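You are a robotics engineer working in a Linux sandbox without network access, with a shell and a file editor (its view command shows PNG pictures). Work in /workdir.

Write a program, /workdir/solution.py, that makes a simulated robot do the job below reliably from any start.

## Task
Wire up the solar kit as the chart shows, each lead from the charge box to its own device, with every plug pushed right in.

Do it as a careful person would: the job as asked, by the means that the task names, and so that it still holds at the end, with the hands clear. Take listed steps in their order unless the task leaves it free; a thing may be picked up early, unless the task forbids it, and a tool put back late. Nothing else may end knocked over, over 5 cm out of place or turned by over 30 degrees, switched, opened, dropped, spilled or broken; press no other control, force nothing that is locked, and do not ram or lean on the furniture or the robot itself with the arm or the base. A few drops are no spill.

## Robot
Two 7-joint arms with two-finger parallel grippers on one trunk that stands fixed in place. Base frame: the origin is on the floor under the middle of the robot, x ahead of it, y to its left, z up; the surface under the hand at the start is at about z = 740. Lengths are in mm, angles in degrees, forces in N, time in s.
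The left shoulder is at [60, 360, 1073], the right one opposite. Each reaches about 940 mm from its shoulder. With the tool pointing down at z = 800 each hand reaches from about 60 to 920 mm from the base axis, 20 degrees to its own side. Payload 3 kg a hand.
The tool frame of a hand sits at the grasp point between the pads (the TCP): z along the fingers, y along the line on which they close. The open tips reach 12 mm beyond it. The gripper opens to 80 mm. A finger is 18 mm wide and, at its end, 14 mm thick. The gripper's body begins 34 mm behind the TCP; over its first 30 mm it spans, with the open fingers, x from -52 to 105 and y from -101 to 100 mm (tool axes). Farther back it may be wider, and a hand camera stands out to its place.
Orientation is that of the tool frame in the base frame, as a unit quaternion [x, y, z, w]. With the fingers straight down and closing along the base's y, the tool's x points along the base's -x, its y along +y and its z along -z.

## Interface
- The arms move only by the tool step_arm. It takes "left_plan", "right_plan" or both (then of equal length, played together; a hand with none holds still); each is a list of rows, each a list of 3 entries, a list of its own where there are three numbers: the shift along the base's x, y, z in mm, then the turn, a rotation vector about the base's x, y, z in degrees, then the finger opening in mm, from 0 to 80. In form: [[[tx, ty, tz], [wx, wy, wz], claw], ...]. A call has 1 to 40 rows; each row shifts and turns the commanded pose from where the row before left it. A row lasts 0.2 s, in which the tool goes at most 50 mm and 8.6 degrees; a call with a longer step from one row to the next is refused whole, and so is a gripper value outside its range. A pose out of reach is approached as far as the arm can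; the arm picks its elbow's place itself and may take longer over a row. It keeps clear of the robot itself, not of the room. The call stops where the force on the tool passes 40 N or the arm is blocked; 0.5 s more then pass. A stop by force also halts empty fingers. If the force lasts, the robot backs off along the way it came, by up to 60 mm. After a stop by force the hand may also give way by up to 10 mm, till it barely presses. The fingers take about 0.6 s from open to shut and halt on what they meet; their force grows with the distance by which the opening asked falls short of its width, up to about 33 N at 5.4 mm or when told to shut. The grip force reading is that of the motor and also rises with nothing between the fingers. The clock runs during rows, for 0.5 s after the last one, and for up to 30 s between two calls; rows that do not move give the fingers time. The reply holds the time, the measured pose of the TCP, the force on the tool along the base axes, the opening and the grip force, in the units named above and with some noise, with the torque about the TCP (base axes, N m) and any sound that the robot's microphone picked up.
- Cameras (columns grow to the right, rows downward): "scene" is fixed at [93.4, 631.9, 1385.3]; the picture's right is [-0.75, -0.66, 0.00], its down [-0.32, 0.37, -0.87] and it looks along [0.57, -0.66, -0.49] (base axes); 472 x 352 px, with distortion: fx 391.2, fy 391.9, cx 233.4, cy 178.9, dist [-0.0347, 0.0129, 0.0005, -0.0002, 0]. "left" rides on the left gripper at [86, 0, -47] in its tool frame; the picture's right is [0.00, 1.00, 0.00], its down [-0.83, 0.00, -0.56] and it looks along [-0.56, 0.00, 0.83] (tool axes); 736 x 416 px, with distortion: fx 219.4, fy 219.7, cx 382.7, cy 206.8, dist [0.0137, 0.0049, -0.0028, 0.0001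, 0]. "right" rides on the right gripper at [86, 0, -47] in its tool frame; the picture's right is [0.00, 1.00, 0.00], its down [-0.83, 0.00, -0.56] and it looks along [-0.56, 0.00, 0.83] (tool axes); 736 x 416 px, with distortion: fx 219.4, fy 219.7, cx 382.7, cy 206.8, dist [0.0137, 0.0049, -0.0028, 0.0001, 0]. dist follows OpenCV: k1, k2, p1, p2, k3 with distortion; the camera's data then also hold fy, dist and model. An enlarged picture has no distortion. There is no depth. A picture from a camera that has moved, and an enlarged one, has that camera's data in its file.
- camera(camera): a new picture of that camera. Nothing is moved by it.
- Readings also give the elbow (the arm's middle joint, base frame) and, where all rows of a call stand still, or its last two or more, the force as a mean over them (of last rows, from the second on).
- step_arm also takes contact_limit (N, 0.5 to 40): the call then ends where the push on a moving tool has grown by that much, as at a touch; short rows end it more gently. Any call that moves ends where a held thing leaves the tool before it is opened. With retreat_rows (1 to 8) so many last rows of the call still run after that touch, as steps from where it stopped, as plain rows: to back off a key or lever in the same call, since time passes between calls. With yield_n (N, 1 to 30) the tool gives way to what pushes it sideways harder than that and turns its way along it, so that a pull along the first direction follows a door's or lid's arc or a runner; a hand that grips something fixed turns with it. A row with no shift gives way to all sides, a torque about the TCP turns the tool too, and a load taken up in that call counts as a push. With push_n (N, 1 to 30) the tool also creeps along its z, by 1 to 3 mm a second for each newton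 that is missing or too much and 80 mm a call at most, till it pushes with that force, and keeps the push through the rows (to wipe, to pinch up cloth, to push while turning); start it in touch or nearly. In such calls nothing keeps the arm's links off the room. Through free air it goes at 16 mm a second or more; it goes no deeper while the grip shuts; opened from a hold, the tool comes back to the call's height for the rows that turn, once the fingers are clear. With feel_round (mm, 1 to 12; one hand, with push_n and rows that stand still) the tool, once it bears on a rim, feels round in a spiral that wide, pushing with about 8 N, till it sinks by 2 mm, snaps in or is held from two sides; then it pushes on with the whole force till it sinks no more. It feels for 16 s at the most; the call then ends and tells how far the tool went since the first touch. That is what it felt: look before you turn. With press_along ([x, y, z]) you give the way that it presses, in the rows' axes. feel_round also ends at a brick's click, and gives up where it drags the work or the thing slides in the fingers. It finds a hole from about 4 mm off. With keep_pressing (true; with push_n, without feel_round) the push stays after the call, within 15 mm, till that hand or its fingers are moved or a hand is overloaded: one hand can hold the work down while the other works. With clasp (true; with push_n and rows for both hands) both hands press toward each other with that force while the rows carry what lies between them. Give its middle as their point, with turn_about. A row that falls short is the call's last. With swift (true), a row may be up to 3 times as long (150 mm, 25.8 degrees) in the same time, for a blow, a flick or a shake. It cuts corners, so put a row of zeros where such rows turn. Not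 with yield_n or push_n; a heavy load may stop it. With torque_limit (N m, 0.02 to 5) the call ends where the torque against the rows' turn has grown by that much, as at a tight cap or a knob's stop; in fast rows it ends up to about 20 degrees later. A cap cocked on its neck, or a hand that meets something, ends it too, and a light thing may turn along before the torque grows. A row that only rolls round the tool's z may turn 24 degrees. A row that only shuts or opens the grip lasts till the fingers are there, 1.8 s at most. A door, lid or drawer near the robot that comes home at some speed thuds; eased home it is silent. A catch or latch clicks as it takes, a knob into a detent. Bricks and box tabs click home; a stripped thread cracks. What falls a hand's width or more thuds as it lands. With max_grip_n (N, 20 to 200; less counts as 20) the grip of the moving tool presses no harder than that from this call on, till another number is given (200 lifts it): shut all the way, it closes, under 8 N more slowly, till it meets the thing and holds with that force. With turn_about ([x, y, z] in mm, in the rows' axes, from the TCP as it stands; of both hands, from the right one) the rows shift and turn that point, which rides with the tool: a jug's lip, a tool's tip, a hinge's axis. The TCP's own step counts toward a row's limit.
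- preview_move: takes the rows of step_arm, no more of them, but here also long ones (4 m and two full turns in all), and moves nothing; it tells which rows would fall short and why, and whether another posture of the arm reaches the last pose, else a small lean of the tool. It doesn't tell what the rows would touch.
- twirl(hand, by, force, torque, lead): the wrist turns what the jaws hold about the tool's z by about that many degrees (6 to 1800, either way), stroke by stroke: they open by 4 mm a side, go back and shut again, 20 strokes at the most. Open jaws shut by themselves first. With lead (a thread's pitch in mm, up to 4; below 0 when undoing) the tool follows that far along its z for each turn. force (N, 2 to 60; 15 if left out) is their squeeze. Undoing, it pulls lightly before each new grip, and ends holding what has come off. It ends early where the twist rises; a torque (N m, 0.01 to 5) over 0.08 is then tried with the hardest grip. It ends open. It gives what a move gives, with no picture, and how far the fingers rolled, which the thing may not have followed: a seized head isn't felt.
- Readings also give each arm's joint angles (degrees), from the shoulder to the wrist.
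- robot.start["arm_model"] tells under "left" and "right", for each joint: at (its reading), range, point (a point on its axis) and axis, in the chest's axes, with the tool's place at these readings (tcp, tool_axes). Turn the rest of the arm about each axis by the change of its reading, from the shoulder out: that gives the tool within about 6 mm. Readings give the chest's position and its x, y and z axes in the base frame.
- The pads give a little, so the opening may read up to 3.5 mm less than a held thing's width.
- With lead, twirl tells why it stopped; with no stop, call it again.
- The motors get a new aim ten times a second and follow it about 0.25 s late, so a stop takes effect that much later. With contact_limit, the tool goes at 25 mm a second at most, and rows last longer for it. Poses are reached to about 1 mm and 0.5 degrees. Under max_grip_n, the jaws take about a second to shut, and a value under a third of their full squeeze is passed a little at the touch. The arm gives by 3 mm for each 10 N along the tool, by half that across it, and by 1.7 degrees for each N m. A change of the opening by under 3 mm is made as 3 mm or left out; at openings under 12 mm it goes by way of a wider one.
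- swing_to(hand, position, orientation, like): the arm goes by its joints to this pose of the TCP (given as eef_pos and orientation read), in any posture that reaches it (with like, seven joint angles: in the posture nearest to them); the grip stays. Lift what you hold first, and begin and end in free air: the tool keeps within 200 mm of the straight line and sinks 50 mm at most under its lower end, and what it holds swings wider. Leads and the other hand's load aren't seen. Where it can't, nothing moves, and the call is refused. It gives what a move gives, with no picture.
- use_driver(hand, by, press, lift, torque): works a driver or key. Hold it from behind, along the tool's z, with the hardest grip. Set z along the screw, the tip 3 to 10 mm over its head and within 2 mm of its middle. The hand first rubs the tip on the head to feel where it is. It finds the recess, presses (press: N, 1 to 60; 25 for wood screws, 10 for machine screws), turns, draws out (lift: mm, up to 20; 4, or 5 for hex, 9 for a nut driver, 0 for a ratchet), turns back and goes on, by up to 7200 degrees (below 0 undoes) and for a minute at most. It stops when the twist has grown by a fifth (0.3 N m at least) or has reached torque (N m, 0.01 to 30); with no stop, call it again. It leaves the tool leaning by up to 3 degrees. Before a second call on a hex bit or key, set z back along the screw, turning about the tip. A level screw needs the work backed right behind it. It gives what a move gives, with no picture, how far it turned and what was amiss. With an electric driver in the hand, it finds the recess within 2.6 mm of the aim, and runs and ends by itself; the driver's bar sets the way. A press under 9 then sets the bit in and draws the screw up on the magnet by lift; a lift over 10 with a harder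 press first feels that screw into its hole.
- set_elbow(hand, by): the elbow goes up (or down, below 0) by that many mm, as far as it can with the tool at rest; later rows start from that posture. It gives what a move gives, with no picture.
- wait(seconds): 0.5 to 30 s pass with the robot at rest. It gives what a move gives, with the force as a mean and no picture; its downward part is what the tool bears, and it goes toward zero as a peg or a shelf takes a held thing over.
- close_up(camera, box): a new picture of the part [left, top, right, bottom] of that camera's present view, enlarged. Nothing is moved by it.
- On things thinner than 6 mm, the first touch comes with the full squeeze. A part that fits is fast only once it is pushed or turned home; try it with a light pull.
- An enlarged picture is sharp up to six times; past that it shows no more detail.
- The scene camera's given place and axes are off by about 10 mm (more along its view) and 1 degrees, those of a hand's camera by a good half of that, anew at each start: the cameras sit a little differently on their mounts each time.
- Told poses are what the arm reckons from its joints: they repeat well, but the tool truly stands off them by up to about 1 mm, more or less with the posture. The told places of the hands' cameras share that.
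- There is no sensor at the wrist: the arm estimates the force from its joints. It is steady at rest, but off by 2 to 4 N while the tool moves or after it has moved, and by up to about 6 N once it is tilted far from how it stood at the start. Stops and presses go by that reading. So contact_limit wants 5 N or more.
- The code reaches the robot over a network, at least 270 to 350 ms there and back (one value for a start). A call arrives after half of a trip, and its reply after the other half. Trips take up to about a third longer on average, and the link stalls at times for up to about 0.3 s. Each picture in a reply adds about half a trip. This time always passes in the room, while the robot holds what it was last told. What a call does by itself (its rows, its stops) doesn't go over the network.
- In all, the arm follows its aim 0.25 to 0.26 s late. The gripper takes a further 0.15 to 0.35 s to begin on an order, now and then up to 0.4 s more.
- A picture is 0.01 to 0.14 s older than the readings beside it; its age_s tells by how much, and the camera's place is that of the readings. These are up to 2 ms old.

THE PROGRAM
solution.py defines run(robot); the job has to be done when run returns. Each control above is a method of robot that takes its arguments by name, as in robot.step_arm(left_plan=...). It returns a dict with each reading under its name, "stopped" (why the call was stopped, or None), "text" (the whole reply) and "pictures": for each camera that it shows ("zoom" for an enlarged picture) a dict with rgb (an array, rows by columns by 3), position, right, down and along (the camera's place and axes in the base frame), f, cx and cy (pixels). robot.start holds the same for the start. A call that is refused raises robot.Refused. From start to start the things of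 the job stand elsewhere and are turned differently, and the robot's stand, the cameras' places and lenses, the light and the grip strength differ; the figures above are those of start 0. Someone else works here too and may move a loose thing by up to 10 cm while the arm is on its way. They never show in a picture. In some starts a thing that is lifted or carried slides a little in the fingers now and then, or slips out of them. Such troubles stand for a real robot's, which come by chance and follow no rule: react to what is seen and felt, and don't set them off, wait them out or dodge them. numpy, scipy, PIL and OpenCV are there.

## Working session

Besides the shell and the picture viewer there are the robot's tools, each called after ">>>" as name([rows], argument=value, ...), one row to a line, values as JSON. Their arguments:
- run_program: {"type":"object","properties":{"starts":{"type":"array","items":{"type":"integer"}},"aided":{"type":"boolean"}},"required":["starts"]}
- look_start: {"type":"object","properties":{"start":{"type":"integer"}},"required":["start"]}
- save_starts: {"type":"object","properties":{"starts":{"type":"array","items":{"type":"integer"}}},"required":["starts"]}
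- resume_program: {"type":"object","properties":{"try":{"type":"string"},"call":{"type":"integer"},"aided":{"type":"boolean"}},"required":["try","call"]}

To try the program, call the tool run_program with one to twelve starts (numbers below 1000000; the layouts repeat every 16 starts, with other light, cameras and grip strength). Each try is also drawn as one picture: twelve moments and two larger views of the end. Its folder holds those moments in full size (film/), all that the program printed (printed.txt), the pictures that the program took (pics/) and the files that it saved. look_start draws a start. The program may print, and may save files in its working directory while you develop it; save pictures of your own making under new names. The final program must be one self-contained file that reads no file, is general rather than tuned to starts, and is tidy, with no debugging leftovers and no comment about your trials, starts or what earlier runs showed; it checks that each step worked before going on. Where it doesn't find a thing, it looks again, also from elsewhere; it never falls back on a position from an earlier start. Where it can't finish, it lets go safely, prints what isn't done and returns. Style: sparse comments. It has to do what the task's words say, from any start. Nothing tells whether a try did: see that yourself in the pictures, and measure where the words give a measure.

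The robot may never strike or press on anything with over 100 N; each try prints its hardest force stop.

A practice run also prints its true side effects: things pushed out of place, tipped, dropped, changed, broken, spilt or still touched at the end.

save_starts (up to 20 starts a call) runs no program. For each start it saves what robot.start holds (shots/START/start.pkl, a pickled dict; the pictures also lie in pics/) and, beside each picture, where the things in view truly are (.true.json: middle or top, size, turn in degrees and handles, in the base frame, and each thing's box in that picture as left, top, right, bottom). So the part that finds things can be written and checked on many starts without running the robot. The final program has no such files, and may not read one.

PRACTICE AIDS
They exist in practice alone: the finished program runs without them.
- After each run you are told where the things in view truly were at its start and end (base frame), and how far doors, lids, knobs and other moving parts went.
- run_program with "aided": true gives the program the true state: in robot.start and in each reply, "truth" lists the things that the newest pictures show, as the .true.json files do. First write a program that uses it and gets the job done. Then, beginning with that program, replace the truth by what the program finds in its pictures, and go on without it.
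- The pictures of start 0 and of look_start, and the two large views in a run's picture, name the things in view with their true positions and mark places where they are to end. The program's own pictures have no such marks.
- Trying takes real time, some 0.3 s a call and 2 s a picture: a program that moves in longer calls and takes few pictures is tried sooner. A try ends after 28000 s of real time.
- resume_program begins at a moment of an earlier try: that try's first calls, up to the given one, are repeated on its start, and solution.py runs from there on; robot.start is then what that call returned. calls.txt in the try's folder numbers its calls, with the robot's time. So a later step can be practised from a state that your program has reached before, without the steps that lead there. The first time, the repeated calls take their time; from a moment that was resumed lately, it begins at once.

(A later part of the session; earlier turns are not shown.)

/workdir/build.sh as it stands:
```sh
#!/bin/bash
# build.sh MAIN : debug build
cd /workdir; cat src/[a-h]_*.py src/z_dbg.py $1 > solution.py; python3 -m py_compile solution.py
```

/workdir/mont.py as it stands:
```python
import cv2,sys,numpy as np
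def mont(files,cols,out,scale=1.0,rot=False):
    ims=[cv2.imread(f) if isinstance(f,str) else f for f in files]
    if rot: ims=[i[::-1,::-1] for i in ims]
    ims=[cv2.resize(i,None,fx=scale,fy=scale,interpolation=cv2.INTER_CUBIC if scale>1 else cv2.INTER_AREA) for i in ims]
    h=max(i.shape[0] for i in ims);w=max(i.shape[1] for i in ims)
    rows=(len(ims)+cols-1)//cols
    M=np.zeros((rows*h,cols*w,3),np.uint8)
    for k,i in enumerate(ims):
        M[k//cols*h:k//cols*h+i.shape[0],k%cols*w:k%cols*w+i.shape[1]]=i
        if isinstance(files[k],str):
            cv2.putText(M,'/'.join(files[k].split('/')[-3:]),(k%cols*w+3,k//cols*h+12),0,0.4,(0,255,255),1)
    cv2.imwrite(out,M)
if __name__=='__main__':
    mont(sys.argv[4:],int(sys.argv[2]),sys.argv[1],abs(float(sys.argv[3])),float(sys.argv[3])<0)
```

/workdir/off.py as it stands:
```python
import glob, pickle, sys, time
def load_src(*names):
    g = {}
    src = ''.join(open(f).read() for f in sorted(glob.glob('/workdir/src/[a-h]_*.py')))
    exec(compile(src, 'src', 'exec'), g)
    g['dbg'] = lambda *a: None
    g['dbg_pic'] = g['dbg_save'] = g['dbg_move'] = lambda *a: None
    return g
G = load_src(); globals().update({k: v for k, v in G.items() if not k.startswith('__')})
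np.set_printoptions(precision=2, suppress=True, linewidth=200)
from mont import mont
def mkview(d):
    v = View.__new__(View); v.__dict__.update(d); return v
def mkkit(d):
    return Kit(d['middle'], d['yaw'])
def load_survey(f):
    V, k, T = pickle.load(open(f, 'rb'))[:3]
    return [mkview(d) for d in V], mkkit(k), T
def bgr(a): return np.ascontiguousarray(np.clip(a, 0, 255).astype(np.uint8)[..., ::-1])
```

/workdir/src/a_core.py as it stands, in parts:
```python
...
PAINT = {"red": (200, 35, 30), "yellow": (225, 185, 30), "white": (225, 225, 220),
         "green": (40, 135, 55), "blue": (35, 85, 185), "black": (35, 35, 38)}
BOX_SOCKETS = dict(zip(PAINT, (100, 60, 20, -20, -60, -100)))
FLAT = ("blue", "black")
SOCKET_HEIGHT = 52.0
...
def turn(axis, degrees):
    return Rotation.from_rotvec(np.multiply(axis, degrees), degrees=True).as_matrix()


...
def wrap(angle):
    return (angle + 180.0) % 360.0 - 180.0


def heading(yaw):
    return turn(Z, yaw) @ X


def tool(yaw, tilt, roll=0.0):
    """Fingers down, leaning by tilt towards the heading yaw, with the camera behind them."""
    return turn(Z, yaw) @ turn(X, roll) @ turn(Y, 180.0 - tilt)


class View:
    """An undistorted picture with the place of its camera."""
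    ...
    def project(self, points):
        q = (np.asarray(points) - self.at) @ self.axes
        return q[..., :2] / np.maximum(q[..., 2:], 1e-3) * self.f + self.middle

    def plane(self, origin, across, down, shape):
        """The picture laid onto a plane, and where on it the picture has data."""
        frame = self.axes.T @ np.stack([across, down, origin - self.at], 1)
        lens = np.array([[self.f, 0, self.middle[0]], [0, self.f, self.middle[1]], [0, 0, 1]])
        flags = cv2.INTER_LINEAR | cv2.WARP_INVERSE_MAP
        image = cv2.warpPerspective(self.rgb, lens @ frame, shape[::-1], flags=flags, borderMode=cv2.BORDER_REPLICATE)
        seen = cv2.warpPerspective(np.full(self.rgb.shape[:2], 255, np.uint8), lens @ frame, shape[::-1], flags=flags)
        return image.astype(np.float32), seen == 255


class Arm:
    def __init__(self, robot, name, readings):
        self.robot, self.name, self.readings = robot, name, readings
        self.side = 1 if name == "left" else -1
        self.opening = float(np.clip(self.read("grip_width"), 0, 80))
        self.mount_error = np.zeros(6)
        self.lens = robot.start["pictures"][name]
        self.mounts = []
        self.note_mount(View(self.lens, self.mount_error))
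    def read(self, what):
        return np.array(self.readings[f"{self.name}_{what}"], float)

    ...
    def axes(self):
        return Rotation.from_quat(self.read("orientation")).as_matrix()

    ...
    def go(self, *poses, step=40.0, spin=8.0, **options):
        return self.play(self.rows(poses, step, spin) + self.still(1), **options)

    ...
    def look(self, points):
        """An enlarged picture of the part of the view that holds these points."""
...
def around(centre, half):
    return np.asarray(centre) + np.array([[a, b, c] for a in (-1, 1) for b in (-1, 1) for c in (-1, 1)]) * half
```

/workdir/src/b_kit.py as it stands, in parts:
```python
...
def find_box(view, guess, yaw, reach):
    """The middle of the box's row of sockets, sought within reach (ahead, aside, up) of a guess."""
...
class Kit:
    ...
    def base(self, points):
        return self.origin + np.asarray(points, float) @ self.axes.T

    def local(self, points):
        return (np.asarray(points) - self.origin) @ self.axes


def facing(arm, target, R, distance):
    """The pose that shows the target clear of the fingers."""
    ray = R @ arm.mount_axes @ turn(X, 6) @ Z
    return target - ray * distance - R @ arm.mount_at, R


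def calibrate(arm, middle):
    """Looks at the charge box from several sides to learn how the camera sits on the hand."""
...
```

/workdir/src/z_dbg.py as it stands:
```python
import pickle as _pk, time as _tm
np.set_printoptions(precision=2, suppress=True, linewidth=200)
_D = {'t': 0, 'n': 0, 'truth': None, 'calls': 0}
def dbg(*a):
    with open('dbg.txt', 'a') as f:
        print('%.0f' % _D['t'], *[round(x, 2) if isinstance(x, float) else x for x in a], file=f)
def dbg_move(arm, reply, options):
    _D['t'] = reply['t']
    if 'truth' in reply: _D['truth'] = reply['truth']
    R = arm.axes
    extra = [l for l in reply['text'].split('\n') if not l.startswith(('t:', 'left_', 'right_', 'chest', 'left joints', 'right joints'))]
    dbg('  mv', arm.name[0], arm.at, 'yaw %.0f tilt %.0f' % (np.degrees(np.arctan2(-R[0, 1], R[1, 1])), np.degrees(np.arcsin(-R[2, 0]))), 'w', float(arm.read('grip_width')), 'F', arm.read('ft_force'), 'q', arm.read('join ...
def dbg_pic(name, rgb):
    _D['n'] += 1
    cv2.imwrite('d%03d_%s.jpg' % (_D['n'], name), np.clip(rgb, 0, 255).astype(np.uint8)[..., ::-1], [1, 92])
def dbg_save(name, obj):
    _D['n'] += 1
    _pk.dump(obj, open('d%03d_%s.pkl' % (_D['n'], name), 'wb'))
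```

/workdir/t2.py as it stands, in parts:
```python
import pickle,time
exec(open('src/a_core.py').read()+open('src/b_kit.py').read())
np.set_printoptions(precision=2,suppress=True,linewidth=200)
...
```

View /workdir/v/a.png

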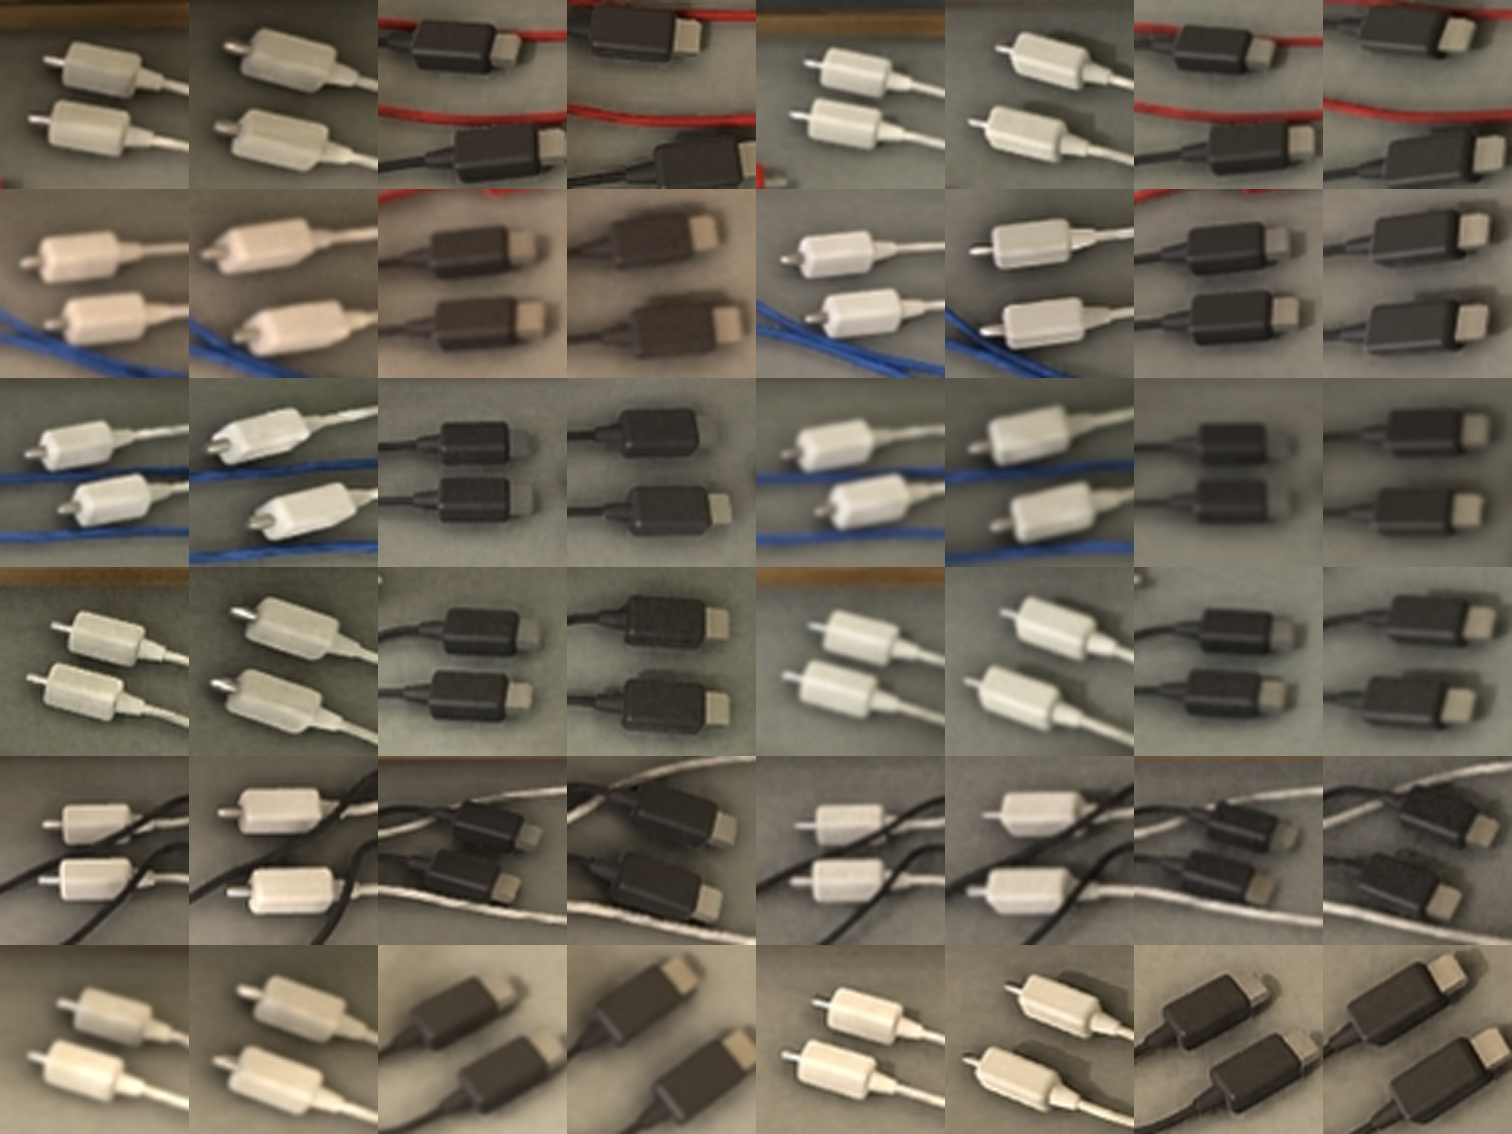

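```bash
cd /workdir && ls shots/0 shots/0/pics; python3 - <<'EOF'
import json,glob,numpy as np
for s in range(16):
    T={}
    for f in glob.glob(f'shots/{s}/**/*.true.json',recursive=True):
        d=json.load(open(f)); d=d if isinstance(d,list) else d.get('things',d)
        for t in d:
            if t['name'].endswith('plug'): T[(t['name'],tuple(t['centre']))]=t
    face=720 if s in(3,8,9,10) else 770
    out=[]
    for (n,c),t in sorted(T.items()):
        h=t['yaw']+90; x=c[0]-face
        if x>-115: out.append('%s x%d y%d h%d tail%d'%(n[:3],x,c[1],(h+180)%360-180,x-25*np.cos(np.radians(h))))
    print(s,' | '.join(out))
EOF
```

```text
shots/0:
pics
start.pkl

shots/0/pics:
000_left.json
000_left.png
000_left.true.json
000_right.json
000_right.png
000_right.true.json
000_scene.json
000_scene.png
000_scene.true.json
0 red x-75 y131 h-74 tail-81 | red x-43 y141 h-70 tail-51 | whi x-75 y4 h110 tail-66 | whi x-43 y16 h110 tail-34
1 bla x-105 y63 h-68 tail-114 | red x-65 y146 h-84 tail-67 | red x-31 y150 h-83 tail-34 | whi x-68 y-99 h78 tail-73 | whi x-34 y-106 h82 tail-37
2 bla x-114 y144 h-96 tail-111 | red x-105 y19 h-89 tail-105 | whi x-69 y-32 h75 tail-75 | whi x-36 y-40 h72 tail-43
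3 red x-71 y82 h-97 tail-67 | red x-38 y78 h-97 tail-34 | whi x-72 y-33 h103 tail-66 | whi x-39 y-25 h103 tail-33
4 red x-89 y35 h-97 tail-85 | red x-55 y31 h-97 tail-51 | whi x-92 y-112 h92 tail-91 | whi x-58 y-110 h77 tail-63
5 red x-79 y-44 h-117 tail-67 | red x-48 y-59 h-117 tail-36 | whi x-88 y-197 h71 tail-96 | whi x-56 y-208 h71 tail-64
6 red x-91 y117 h-77 tail-96 | red x-57 y123 h-77 tail-62 | whi x-109 y-113 h98 tail-105 | whi x-75 y-109 h98 tail-71
7 red x-70 y169 h-90 tail-70 | red x-36 y169 h-90 tail-35 | whi x-87 y33 h67 tail-96 | whi x-56 y19 h67 tail-65
8 bla x-95 y-20 h-90 tail-95 | bla x-61 y-19 h-89 tail-61 | red x-80 y52 h-81 tail-83 | red x-52 y61 h-78 tail-57 | whi x-90 y-182 h104 tail-83 | whi x-57 y-173 h104 tail-50
9 red x-87 y80 h-91 tail-86 | red x-53 y79 h-91 tail-52 | whi x-73 y-120 h97 tail-69 | whi x-40 y-116 h97 tail-36
10 red x-66 y132 h-104 tail-59 | red x-33 y124 h-104 tail-26 | whi x-82 y-66 h93 tail-80 | whi x-48 y-64 h93 tail-46
11 red x-87 y83 h-93 tail-85 | red x-53 y81 h-93 tail-51 | whi x-72 y-92 h91 tail-71 | whi x-37 y-90 h92 tail-36
12 bla x-92 y-21 h-94 tail-90 | red x-91 y53 h-103 tail-85 | red x-57 y45 h-103 tail-51 | whi x-76 y-150 h68 tail-85 | whi x-44 y-162 h68 tail-53
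13 red x-85 y47 h-72 tail-92 | red x-52 y58 h-72 tail-59 | whi x-87 y-57 h76 tail-93 | whi x-54 y-65 h76 tail-60
14 red x-72 y-25 h-104 tail-65 | red x-39 y-34 h-104 tail-32 | whi x-95 y-186 h90 tail-95 | whi x-61 y-186 h90 tail-61
15 bla x-88 y-120 h-112 tail-78 | bla x-57 y-133 h-112 tail-47 | red x-66 y74 h-84 tail-68 | red x-33 y77 h-84 tail-35 | whi x-97 y-49 h91 tail-96 | whi x-63 y-49 h91 tail-62
```

```bash
cd /workdir && cat > src/c_sight.py <<'EOF'
# ---- the leads ----

def body_half(colour):
    return np.array([15.0, 9.0, 6.0] if colour in FLAT else [15.0, 7.0, 7.0])


class Plug:
    """A plug in the kit's frame: x, y, z of its body's middle, then yaw, pitch and roll. Its own x is its tip's way."""

    def __init__(self, colour, pose):
        self.colour, self.pose, self.half = colour, np.array(pose, float), body_half(colour)
        self.at, self.yaw = self.pose[:3], wrap(self.pose[3])
        self.axes = Rotation.from_euler("ZYX", self.pose[3:], degrees=True).as_matrix()
        self.score, self.cord = 0.0, np.zeros((0, 3))

    def outline(self, eye, rays):
        """How much of each ray's pixel the body with its sleeve, and the metal tip, cover."""
        eye, rays = (eye - self.at) @ self.axes, rays @ self.axes
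        j, k = [1, 2, 0], [2, 0, 1]
        a, b = rays[:, j], rays[:, k]
        length = np.hypot(a, b) + 1e-9
        a, b = a / length, b / length

        def cover(x, half, radius):
            o, h = eye - X * x, np.subtract(half, radius)
            gaps = abs(o[j] * b - o[k] * a) - h[j] * abs(b) - h[k] * abs(a)
            return 0.5 - 0.5 * np.tanh((gaps.max(1) - radius) / 1.0)

        tip = (5, 6, 2.3) if self.colour in FLAT else (5, 2.7, 2.7)
        return np.maximum(cover(0, self.half, 2.2), cover(-19, (6, 3.7, 3.7), 3.0)), cover(20, tip, 1.5)

    def points(self):
        body = np.mgrid[-1:1:7j, -1:1:3j, -1:1:3j].reshape(3, -1).T * self.half
        ends = [[x, y, z] for x in (-24, -20, 20, 24) for y in (-3.5, 3.5) for z in (-2, 3)]
        return self.at + np.vstack([body, ends]) @ self.axes.T


class Shot:
    """A view of the table in the kit's frame, with each pixel's likeness to the colours of the leads."""

    def __init__(self, view, kit):
        self.view, self.kit, self.eye = view, kit, kit.local(view.at)
        v, u = np.indices(view.rgb.shape[:2], np.float32)
        self.rays = np.dstack([u - view.middle[0], v - view.middle[1], u * 0 + view.f]) @ (view.axes.T @ kit.axes)
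        reach = self.eye[0] + self.rays[..., 0] * self.eye[2] / np.maximum(-self.rays[..., 2], 1e-3)
        self.on_table = reach < -17
        level = np.log(cv2.GaussianBlur(view.rgb.astype(np.float32), (0, 0), 0.6) + 8)
        self.masks = self.colours(level - self.table_level(level))

    def table_level(self, level):
        small, usable = level[2::4, 2::4], self.on_table[2::4, 2::4]
        table = np.median(small[usable], 0)
        for width, spread in ((12, 0.45), (6, 0.2), (4, 0.13)):
            off = small - table
            weight = (usable & (abs(off.mean(2)) < spread) & (np.ptp(off, axis=2) < 0.12)).astype(np.float32)
            total = cv2.GaussianBlur(weight, (0, 0), width)[..., None]
            table = (cv2.GaussianBlur(small * weight[..., None], (0, 0), width) + 1e-3 * table) / (total + 1e-3)
        return cv2.resize(table, level.shape[1::-1])

    def colours(self, off):
        light, a, b = off.mean(2), off[..., 0] - off[..., 1], (off[..., 0] + off[..., 1]) / 2 - off[..., 2]
        hue, strength = np.degrees(np.arctan2(b, a)), np.hypot(a, b)
        grey = ramp(strength, 0.3, 0.15)
        masks = {"white": ramp(light, 0.05, 0.45) * grey, "black": ramp(light, -0.2, -0.7) * grey * self.on_table}
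        for colour, (middle, width, full) in HUES.items():
            masks[colour] = ramp(strength, 0.15 * full, full) * ramp(abs(wrap(hue - middle)), width + 8, width)
        return masks

    def pixels(self, points):
        return self.view.project(self.kit.base(points))

    def window(self, plug):
        corners = self.pixels(around(plug.at, (32, 32, 10)))
        low, high = np.maximum(corners.min(0), 0).astype(int), np.maximum(corners.max(0), 0).astype(int)
        skip = max(int((high - low).max() / 70), 1)
        return np.s_[low[1]:high[1]:skip, low[0]:high[0]:skip]


def fit_plug(plug, shots, known=()):
    """The pose near this one whose outline best matches the colour in all shots."""
    data = []
    for shot in shots:
        window = shot.window(plug)
        rays = shot.rays[window].reshape(-1, 3)
        own = shot.masks[plug.colour][window].ravel()
        foreign = np.max([m[window].ravel() for c, m in shot.masks.items() if c not in (plug.colour, "black")], 0)
        nearest = (plug.at - shot.eye) @ rays.T / (rays ** 2).sum(1)
        passing = (shot.eye + rays * nearest[:, None] - plug.at) @ plug.axes
        near = (abs(passing[:, 0]) < 28) & (np.hypot(passing[:, 1], passing[:, 2]) < 16)
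        taken = np.max([p.outline(shot.eye, rays[near])[0] for p in known] + [np.zeros(near.sum())], 0)
        data.append((shot.eye, rays[near], own[near], 1 - foreign[near], taken))

    def compare(pose):
        trial = Plug(plug.colour, pose)
        for eye, rays, own, clear, taken in data:
            body, tip = trial.outline(eye, rays)
            yield body * (1 - taken), own * (1 - taken), clear * (1 - 0.7 * tip)

    def misfit(pose):
        prior = (pose - plug.pose) / (6, 6, 2.5, 30, 10, 12)
        return np.concatenate([prior] + [(body - own) * weight for body, own, weight in compare(pose)])

    fit = least_squares(misfit, plug.pose, method="lm", x_scale=(1, 1, 1, 4, 4, 6), ftol=2e-3, max_nfev=60)
    found = Plug(plug.colour, fit.x)
    body, own, weight = np.concatenate([np.array(part) for part in compare(fit.x)], 1)
    inside = (body * own * weight).sum() / ((body * weight).sum() + 20)
    outside = ((1 - body) * own * weight).sum() / (((1 - body) * weight).sum() + 20)
    found.score = inside - outside
    return found


class Scene:
    """What lies on the table, from shots taken from several places."""
    CELL, CORNER, SHAPE = 2.0, np.array([-420.0, -420.0]), (210, 420)
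    HEIGHTS = np.r_[2.0:20:3, 21:60:4]

    def __init__(self, shots, y, loose):
        self.shots, self.corner = shots, self.CORNER + (0, y)
        self.plugs, self.maps, cords = [], {}, []
        for colour in PAINT:
            hull = np.array([self.layer(colour, z) for z in self.HEIGHTS])
            smooth = np.array([cv2.GaussianBlur(layer ** 2, (0, 0), 1.5) for layer in hull])
            level = smooth.argmax(0)
            self.maps[colour] = np.take_along_axis(hull, level[None], 0)[0], self.HEIGHTS[level]
            self.plugs += self.find_plugs(colour, hull, loose[colour])
        for plug in self.plugs:
            plug.cord = self.follow_cord(plug)

    def layer(self, colour, z):
        layers = []
        for shot in self.shots:
            across, down = shot.kit.axes[:, 1] * self.CELL, shot.kit.axes[:, 0] * self.CELL
            layers.append(shot.view.warp(shot.masks[colour], shot.kit.base([*self.corner, z]), across, down, self.SHAPE))
        return np.min(layers, 0)

    def find_plugs(self, colour, hull, count):
        yaws = np.arange(0, 360, 15.0)
        u, v = np.mgrid[-27:28:3, -12:13:3].reshape(2, -1)
        width = body_half(colour)[1]
        solid = (abs(u) < 15) & (abs(v) < width) | (u < 0) & (abs(v) < np.where(u > -23, 4, 1))
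        empty = (abs(u) > 15) & ~solid & ((u > 0) | (abs(v) > 4)) | (abs(v) > width)
        weights = solid / solid.sum() - 0.7 * empty / empty.sum()
        offsets = np.array([turn(Z, yaw)[:2, :2] @ [u, v] for yaw in yaws]) / self.CELL
        guesses = []
        for z, layer in zip(self.HEIGHTS[2:8:2], hull[2:8:2]):
            thick = cv2.blur(layer, (5, 5))
            for cell in np.argwhere(thick > max(0.5, np.sort(thick, None)[-300]))[:300 * bool(count)]:
                scores = ndimage.map_coordinates(layer, (offsets + cell[:, None]).swapaxes(0, 1), order=1) @ weights
                guesses.append((scores.max() - 0.005 * z, [*(self.corner + cell * self.CELL), z, yaws[scores.argmax()], 0, 0]))
        plugs, tried = [], []
        for _, pose in sorted(guesses, reverse=True):
            if len(plugs) == count or len(tried) > count + 1:
                break
            if any((abs((pose[:3] - p.at) @ p.axes)[:2] < (20, 11)).all() for p in tried):
                continue
            both = [fit_plug(Plug(colour, np.add(pose, [0, 0, 0, flip, 0, 0])), self.shots, plugs) for flip in (0, 180)]
            tried.append(max(both, key=lambda p: p.score))
            tried[-1].other = min(p.score for p in both)  #DBG
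            if tried[-1].score > 0.35:
                plugs.append(tried[-1])
        return plugs

    def follow_cord(self, plug):
        """Points 5 mm apart along the cord, from the plug's sleeve on."""
        likeness, height = self.maps[plug.colour]
        point, yaw, path = (plug.at - plug.axes[:, 0] * 25)[:2], plug.yaw + 180, []
        bends = np.arange(-40, 41, 4.0)
        while len(path) < 60:
            ways = np.stack([np.cos(np.radians(yaw + bends)), np.sin(np.radians(yaw + bends))])
            cells = ((point - self.corner)[:, None, None] + ways[..., None] * np.arange(3, 20, 2.0)) / self.CELL
            scores = ndimage.map_coordinates(likeness, cells, order=1).mean(1) - abs(bends) / 400
            best = scores.argmax()
            if scores[best] < 0.15:
                break
            point, yaw = point + ways[:, best] * 5, yaw + bends[best]
            path.append([*point, np.median(ndimage.map_coordinates(height, cells[:, best, :3], order=0))])
        return np.reshape(path, (-1, 3))


EOF
python3 - <<'EOF'
s=open('src/a_core.py').read()
s=s.replace('''FLAT = ("blue", "black")''','''HUES = {"red": (27, 16, 0.95), "yellow": (84, 13, 1.05), "green": (155, 30, 0.45), "blue": (-115, 35, 0.75)}
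FLAT = ("blue", "black")''')
s=s.replace('''def heading(yaw):''','''def ramp(value, zero, one):
    return np.clip((value - zero) / (one - zero), 0, 1)


def heading(yaw):''')
a=s.index('    def plane(self'); b=s.index('class Arm')
s=s[:a]+'''    def warp(self, image, origin, across, down, shape, border=cv2.BORDER_CONSTANT):
        frame = self.axes.T @ np.stack([across, down, origin - self.at], 1)
        lens = np.array([[self.f, 0, self.middle[0]], [0, self.f, self.middle[1]], [0, 0, 1]])
        flags = cv2.INTER_LINEAR | cv2.WARP_INVERSE_MAP
        return cv2.warpPerspective(image, lens @ frame, shape[::-1], flags=flags, borderMode=border)

    def plane(self, *grid):
        """The picture laid onto a plane, and where on it the picture has data."""
        seen = self.warp(np.full(self.rgb.shape[:2], 255, np.uint8), *grid) == 255
        return self.warp(self.rgb, *grid, cv2.BORDER_REPLICATE).astype(np.float32), seen


'''+s[b:]
open('src/a_core.py','w').write(s)
EOF
cat >> off.py <<'EOF'
def draw_scene(sc, k=2):
    H,W=sc.SHAPE; img=np.full((H,W,3),120,np.float32)
    for c,(m,h) in sc.maps.items():
        img+= (np.array(PAINT[c])*1.1-img)*m[...,None]
    img=cv2.resize(img,None,fx=k,fy=k,interpolation=cv2.INTER_NEAREST); img=bgr(img)
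    px=lambda p: tuple((((np.asarray(p)[:2]-sc.corner)/sc.CELL+.5)*k)[::-1].round().astype(int).tolist())
    for p in sc.plugs:
        h=p.half; pts=[p.at+p.axes@q for q in ([-15,-h[1],0],[15,-h[1],0],[25,0,0],[15,h[1],0],[-15,h[1],0])]
        cv2.polylines(img,[np.array([px(q) for q in pts])],True,(255,0,255),1)
        for q in p.cord: cv2.circle(img,px(q),1,(255,255,0) if q[2]<6 else (0,128,255),-1)
    return np.ascontiguousarray(img[::-1,::-1])
def errors(sc,kit,T):
    out=[]
    for p in sc.plugs:
        ts=[t for t in T if t['name']==p.colour+' plug']
        if not ts: out.append((p,None)); continue
        t=min(ts,key=lambda t:np.linalg.norm(kit.local(t['centre'])-p.at))
        out.append((p,np.r_[(p.at-kit.local(t['centre']))@turn(Z,p.yaw),wrap(p.yaw+kit.yaw-t['yaw']-90),90-t['tilt']]))
    return out
EOF
cat > t3.py <<'EOF'
from off import *
ims=[]; E={}
for f in sorted(glob.glob('runs/009*/d00?_survey.pkl')):
    V,kit,T=load_survey(f); t0=time.time()
    S=[Shot(v,kit) for v in V]; t1=time.time()
    sc=Scene(S,0,{c:2 for c in PAINT}); t2=time.time()
    print(f,'%.2f %.2f'%(t1-t0,t2-t1),len(sc.plugs),' '.join('%s%.2f/%.2f'%(p.colour[:3],p.score,p.other) for p in sc.plugs))
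    for p,e in errors(sc,kit,T):
        if e is not None:
            E.setdefault(p.colour,[]).append(np.r_[e,p.pose[4:]])
            if abs(e[:3]).max()>2.5 or abs(e[3])>5: print('   ',p.colour,p.pose,e)
    ims.append(draw_scene(sc)[:380,60:-60])
for c,e in E.items(): print(c,np.mean(e,0),np.std(e,0))
mont(ims[::2],2,'v/a.png')
EOF
python3 t3.py
```

```text
runs/009_start18/d001_survey.pkl 0.20 1.64 12 red0.84/0.76 red0.84/0.76 yel0.82/0.74 yel0.81/0.73 whi0.68/0.64 whi0.48/0.47 gre0.82/0.74 gre0.82/0.74 blu0.82/0.73 blu0.83/0.75 bla0.69/0.61 bla0.58/0.52
    white [-36.8  -59.59   8.34  63.14  10.98 -40.87] [-0.14  1.49  0.07 -9.04  0.  ]
    black [-113.86  125.29    4.7   266.48    9.63    2.81] [-1.68  0.02 -2.57  2.3   0.  ]
runs/009_start18/d002_survey.pkl 0.17 1.62 12 red0.84/0.75 red0.83/0.74 yel0.83/0.75 yel0.82/0.74 whi0.81/0.75 whi0.80/0.75 gre0.81/0.73 gre0.82/0.73 blu0.81/0.73 blu0.82/0.75 bla0.70/0.63 bla0.63/0.57
    black [-162.51  101.16    3.98  280.31    3.05   -7.98] [ 0.92  0.89 -3.14  3.18  0.  ]
    black [-112.57  124.81    3.78  266.2     7.75   -2.71] [-0.86  0.98 -3.34  2.07  0.  ]
runs/009_start22/d001_survey.pkl 0.13 1.56 12 red0.80/0.71 red0.82/0.74 yel0.82/0.75 yel0.81/0.74 whi0.80/0.73 whi0.84/0.79 gre0.83/0.73 gre0.82/0.73 blu0.82/0.75 blu0.81/0.74 bla0.65/0.59 bla0.66/0.61
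    black [-164.96  102.8     2.6   277.73    0.15  -10.08] [ 0.31  1.2  -4.56  2.8   0.  ]
    black [-132.23  109.84    2.74  279.59    0.64   -7.48] [ 0.23  0.93 -4.42  2.65  0.  ]
runs/009_start22/d002_survey.pkl 0.13 1.48 12 red0.82/0.73 red0.83/0.74 yel0.82/0.76 yel0.82/0.75 whi0.83/0.76 whi0.81/0.74 gre0.83/0.74 gre0.83/0.73 blu0.83/0.75 blu0.82/0.74 bla0.64/0.58 bla0.69/0.64
runs/009_start24/d001_survey.pkl 0.11 1.54 12 red0.79/0.71 red0.83/0.74 yel0.80/0.73 yel0.79/0.72 whi0.84/0.79 whi0.80/0.75 gre0.84/0.75 gre0.85/0.77 blu0.80/0.73 blu0.83/0.76 bla0.67/0.60 bla0.71/0.66
runs/009_start24/d002_survey.pkl 0.12 1.59 12 red0.79/0.70 red0.82/0.73 yel0.80/0.73 yel0.80/0.72 whi0.83/0.79 whi0.80/0.75 gre0.85/0.75 gre0.85/0.76 blu0.79/0.72 blu0.82/0.76 bla0.68/0.62 bla0.70/0.66
    black [-59.54   9.44   3.43 266.35  -8.15  12.26] [ 1.93  1.32 -3.18 -4.74  0.  ]
runs/009_start28/d001_survey.pkl 0.12 1.52 12 red0.82/0.75 red0.81/0.74 yel0.82/0.74 yel0.82/0.74 whi0.83/0.77 whi0.85/0.79 gre0.84/0.76 gre0.84/0.76 blu0.85/0.79 blu0.84/0.77 bla0.72/0.65 bla0.70/0.65
runs/009_start28/d002_survey.pkl 0.12 1.60 12 red0.81/0.74 red0.81/0.73 yel0.82/0.74 yel0.82/0.74 whi0.84/0.78 whi0.83/0.78 gre0.83/0.75 gre0.85/0.76 blu0.83/0.76 blu0.83/0.76 bla0.66/0.58 bla0.73/0.66
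    black [-90.68  58.44   3.7  269.59   3.11   0.45] [ 0.95  1.   -2.68  3.63  0.  ]
runs/009_start31/d001_survey.pkl 0.12 1.72 12 red0.81/0.73 red0.82/0.74 yel0.83/0.76 yel0.81/0.73 whi0.75/0.72 whi0.70/0.70 gre0.84/0.74 gre0.84/0.74 blu0.84/0.76 blu0.84/0.78 bla0.62/0.55 bla0.54/0.52
    white [-97.69  30.86   7.72 263.4  -16.53   9.91] [  0.76   0.25   0.13 172.32   0.  ]
    white [-63.56  31.25   8.11 266.15  -9.77  16.15] [  0.42   0.32   0.51 175.08   0.  ]
    black [-86.34 -35.6    7.73 260.39  -1.85   3.88] [-4.1   1.76  1.13 12.31  0.  ]
runs/009_start31/d002_survey.pkl 0.12 1.90 12 red0.81/0.73 red0.82/0.73 yel0.82/0.74 yel0.83/0.76 whi0.77/0.73 whi0.76/0.76 gre0.83/0.74 gre0.83/0.74 blu0.84/0.77 blu0.84/0.77 bla0.47/0.46 bla0.65/0.59
    white [-97.55  31.4    8.14 262.87 -16.06  11.16] [  0.07  -0.98   0.59 171.87   0.  ]
    white [-63.85  34.42   9.68  69.11  33.32 -22.07] [  2.43   2.29   2.13 -21.89   0.  ]
    black [-84.44 -37.88   4.67 258.08  -7.56   1.95] [-2.39  2.7  -1.88 10.08  0.  ]
    black [-54.43 -53.46   2.94 246.85  -5.73   5.76] [-0.11  2.28 -3.6  -1.15  0.  ]
runs/009_start39/d001_survey.pkl 0.12 1.84 11 red0.80/0.71 red0.81/0.73 yel0.81/0.73 yel0.80/0.72 whi0.68/0.63 gre0.82/0.73 gre0.83/0.74 blu0.82/0.74 blu0.81/0.74 bla0.77/0.69 bla0.72/0.67
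    yellow [-241.46  -83.98    6.87   97.99    1.3    -5.66] [-2.98  1.01 -1.8  -0.09  0.  ]
    yellow [-207.95  -79.13    6.77   98.19    1.19    0.88] [-3.11  1.53 -1.9   0.11  0.  ]
    white [-88.12 -37.4    8.31  62.37   5.64 -26.19] [-2.56  1.12 -0.36 -4.71  0.  ]
    black [-183.72   45.99    5.4   304.81   -0.29   -1.29] [ 0.87 -2.62 -2.27 -1.27  0.  ]
runs/009_start39/d002_survey.pkl 0.12 1.61 12 red0.81/0.72 red0.83/0.74 yel0.81/0.73 yel0.81/0.73 whi0.83/0.76 whi0.82/0.76 gre0.84/0.74 gre0.85/0.75 blu0.82/0.74 blu0.83/0.75 bla0.74/0.66 bla0.76/0.69
red [-0.13 -0.68 -0.45 -0.17  0.17 -1.    2.1 ] [0.61 0.7  0.61 0.75 0.55 1.44 4.07]
yellow [-0.9   0.2  -0.78  0.02  0.    0.03  1.32] [0.93 0.65 0.67 0.44 0.   1.09 2.71]
white [ 0.03  0.73  0.14 21.23  0.   -0.41 -9.14] [ 0.95  0.67  0.79 59.02  0.    9.21 11.86]
green [-0.26 -0.22 -0.86 -0.02  0.   -1.28  0.91] [0.57 0.78 0.38 0.52 0.   1.06 3.68]
black [ 0.25  0.64 -2.31  1.81  0.    0.07 -0.1 ] [1.31 1.31 1.17 3.7  0.   4.07 5.57]
```

View /workdir/v/a.png

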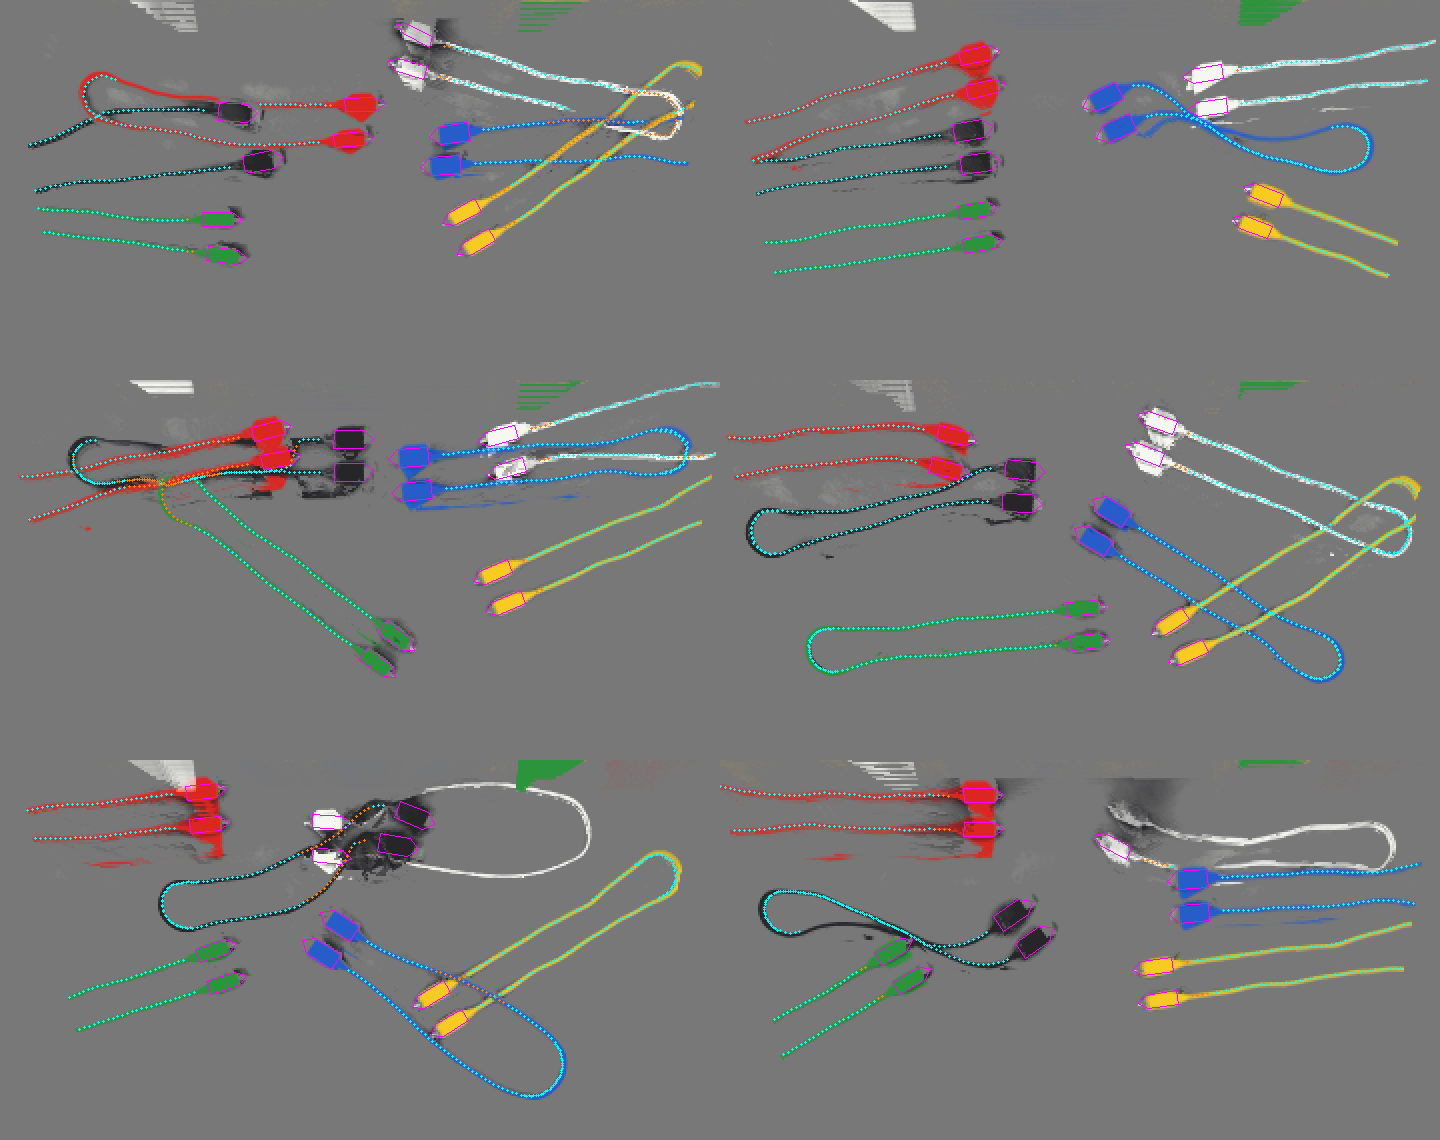

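```bash
cd /workdir
cat > src/x6.py <<'EOF'
def survey_views(arm, kit, y=0.0):
    views = []
    arm.opening = 80.0
    camera = arm.mount_at + arm.mount_axes @ arm.mount_error[:3]
    to_tips = np.degrees(np.arctan2(camera[0] - 9, 12 - camera[2]))
    for eye in ((-170, y + 120 * arm.side, 340), (-280, y - 140 * arm.side, 330), (-400, y + 40 * arm.side, 320)):
        R = tool(kit.yaw, np.degrees(np.arctan2(-eye[0], eye[2] - 20)) - to_tips)
        arm.go((kit.base(eye) - R @ camera, R))
        views.append(arm.look(kit.base(around((-185, y, 10), (185, 270, 10)))))
    return views
_adj = adjust
def adjust(seen, middle, yaw):
    _D['seen'] = seen
    return _adj(seen, middle, yaw)
def run(robot):
    rd = dict(robot.start); L, Rt = Arm(robot, 'left', rd), Arm(robot, 'right', rd)
    mid = find_box(View(robot.start['pictures']['left'], np.zeros(6)), np.array([750., 0, 790]), 0, (100, 200, 40))
    home = lambda a: a.go(([480, 420 * a.side, 1000], tool(0, 0)))
    home(L)
    for a in (Rt, L):
        kit = calibrate(a, mid)
        F = [a.look(around(a.at + a.axes @ [9, s * 50, 0], (22, 22, 22))) for s in (1, -1)]
        F.append(a.look(a.at + around([9, 0, 0], (1, 80, 20)) @ a.axes.T))
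        dbg_save('calib', ([(v.__dict__, s) for v, s in _D['seen']], [v.__dict__ for v in F], kit.__dict__, a.mount_at, a.mount_axes, a.mount_error, a.read('grip_width')))
        V = survey_views(a, kit)
        dbg_save('survey', ([v.__dict__ for v in V], kit.__dict__, _D['truth']))
        W = []
        for y in (210, 330, 450):
            a.go(facing(a, kit.base([0, y * a.side, 52]), tool(0, 26), 230))
            W.append(a.look(kit.base(around((0, y * a.side, 70), (5, 110, 55)))))
        dbg_save('wall', ([v.__dict__ for v in W], kit.__dict__, _D['truth']))
        home(a)
EOF
./build.sh src/x6.py
```

```text
(no output)
```

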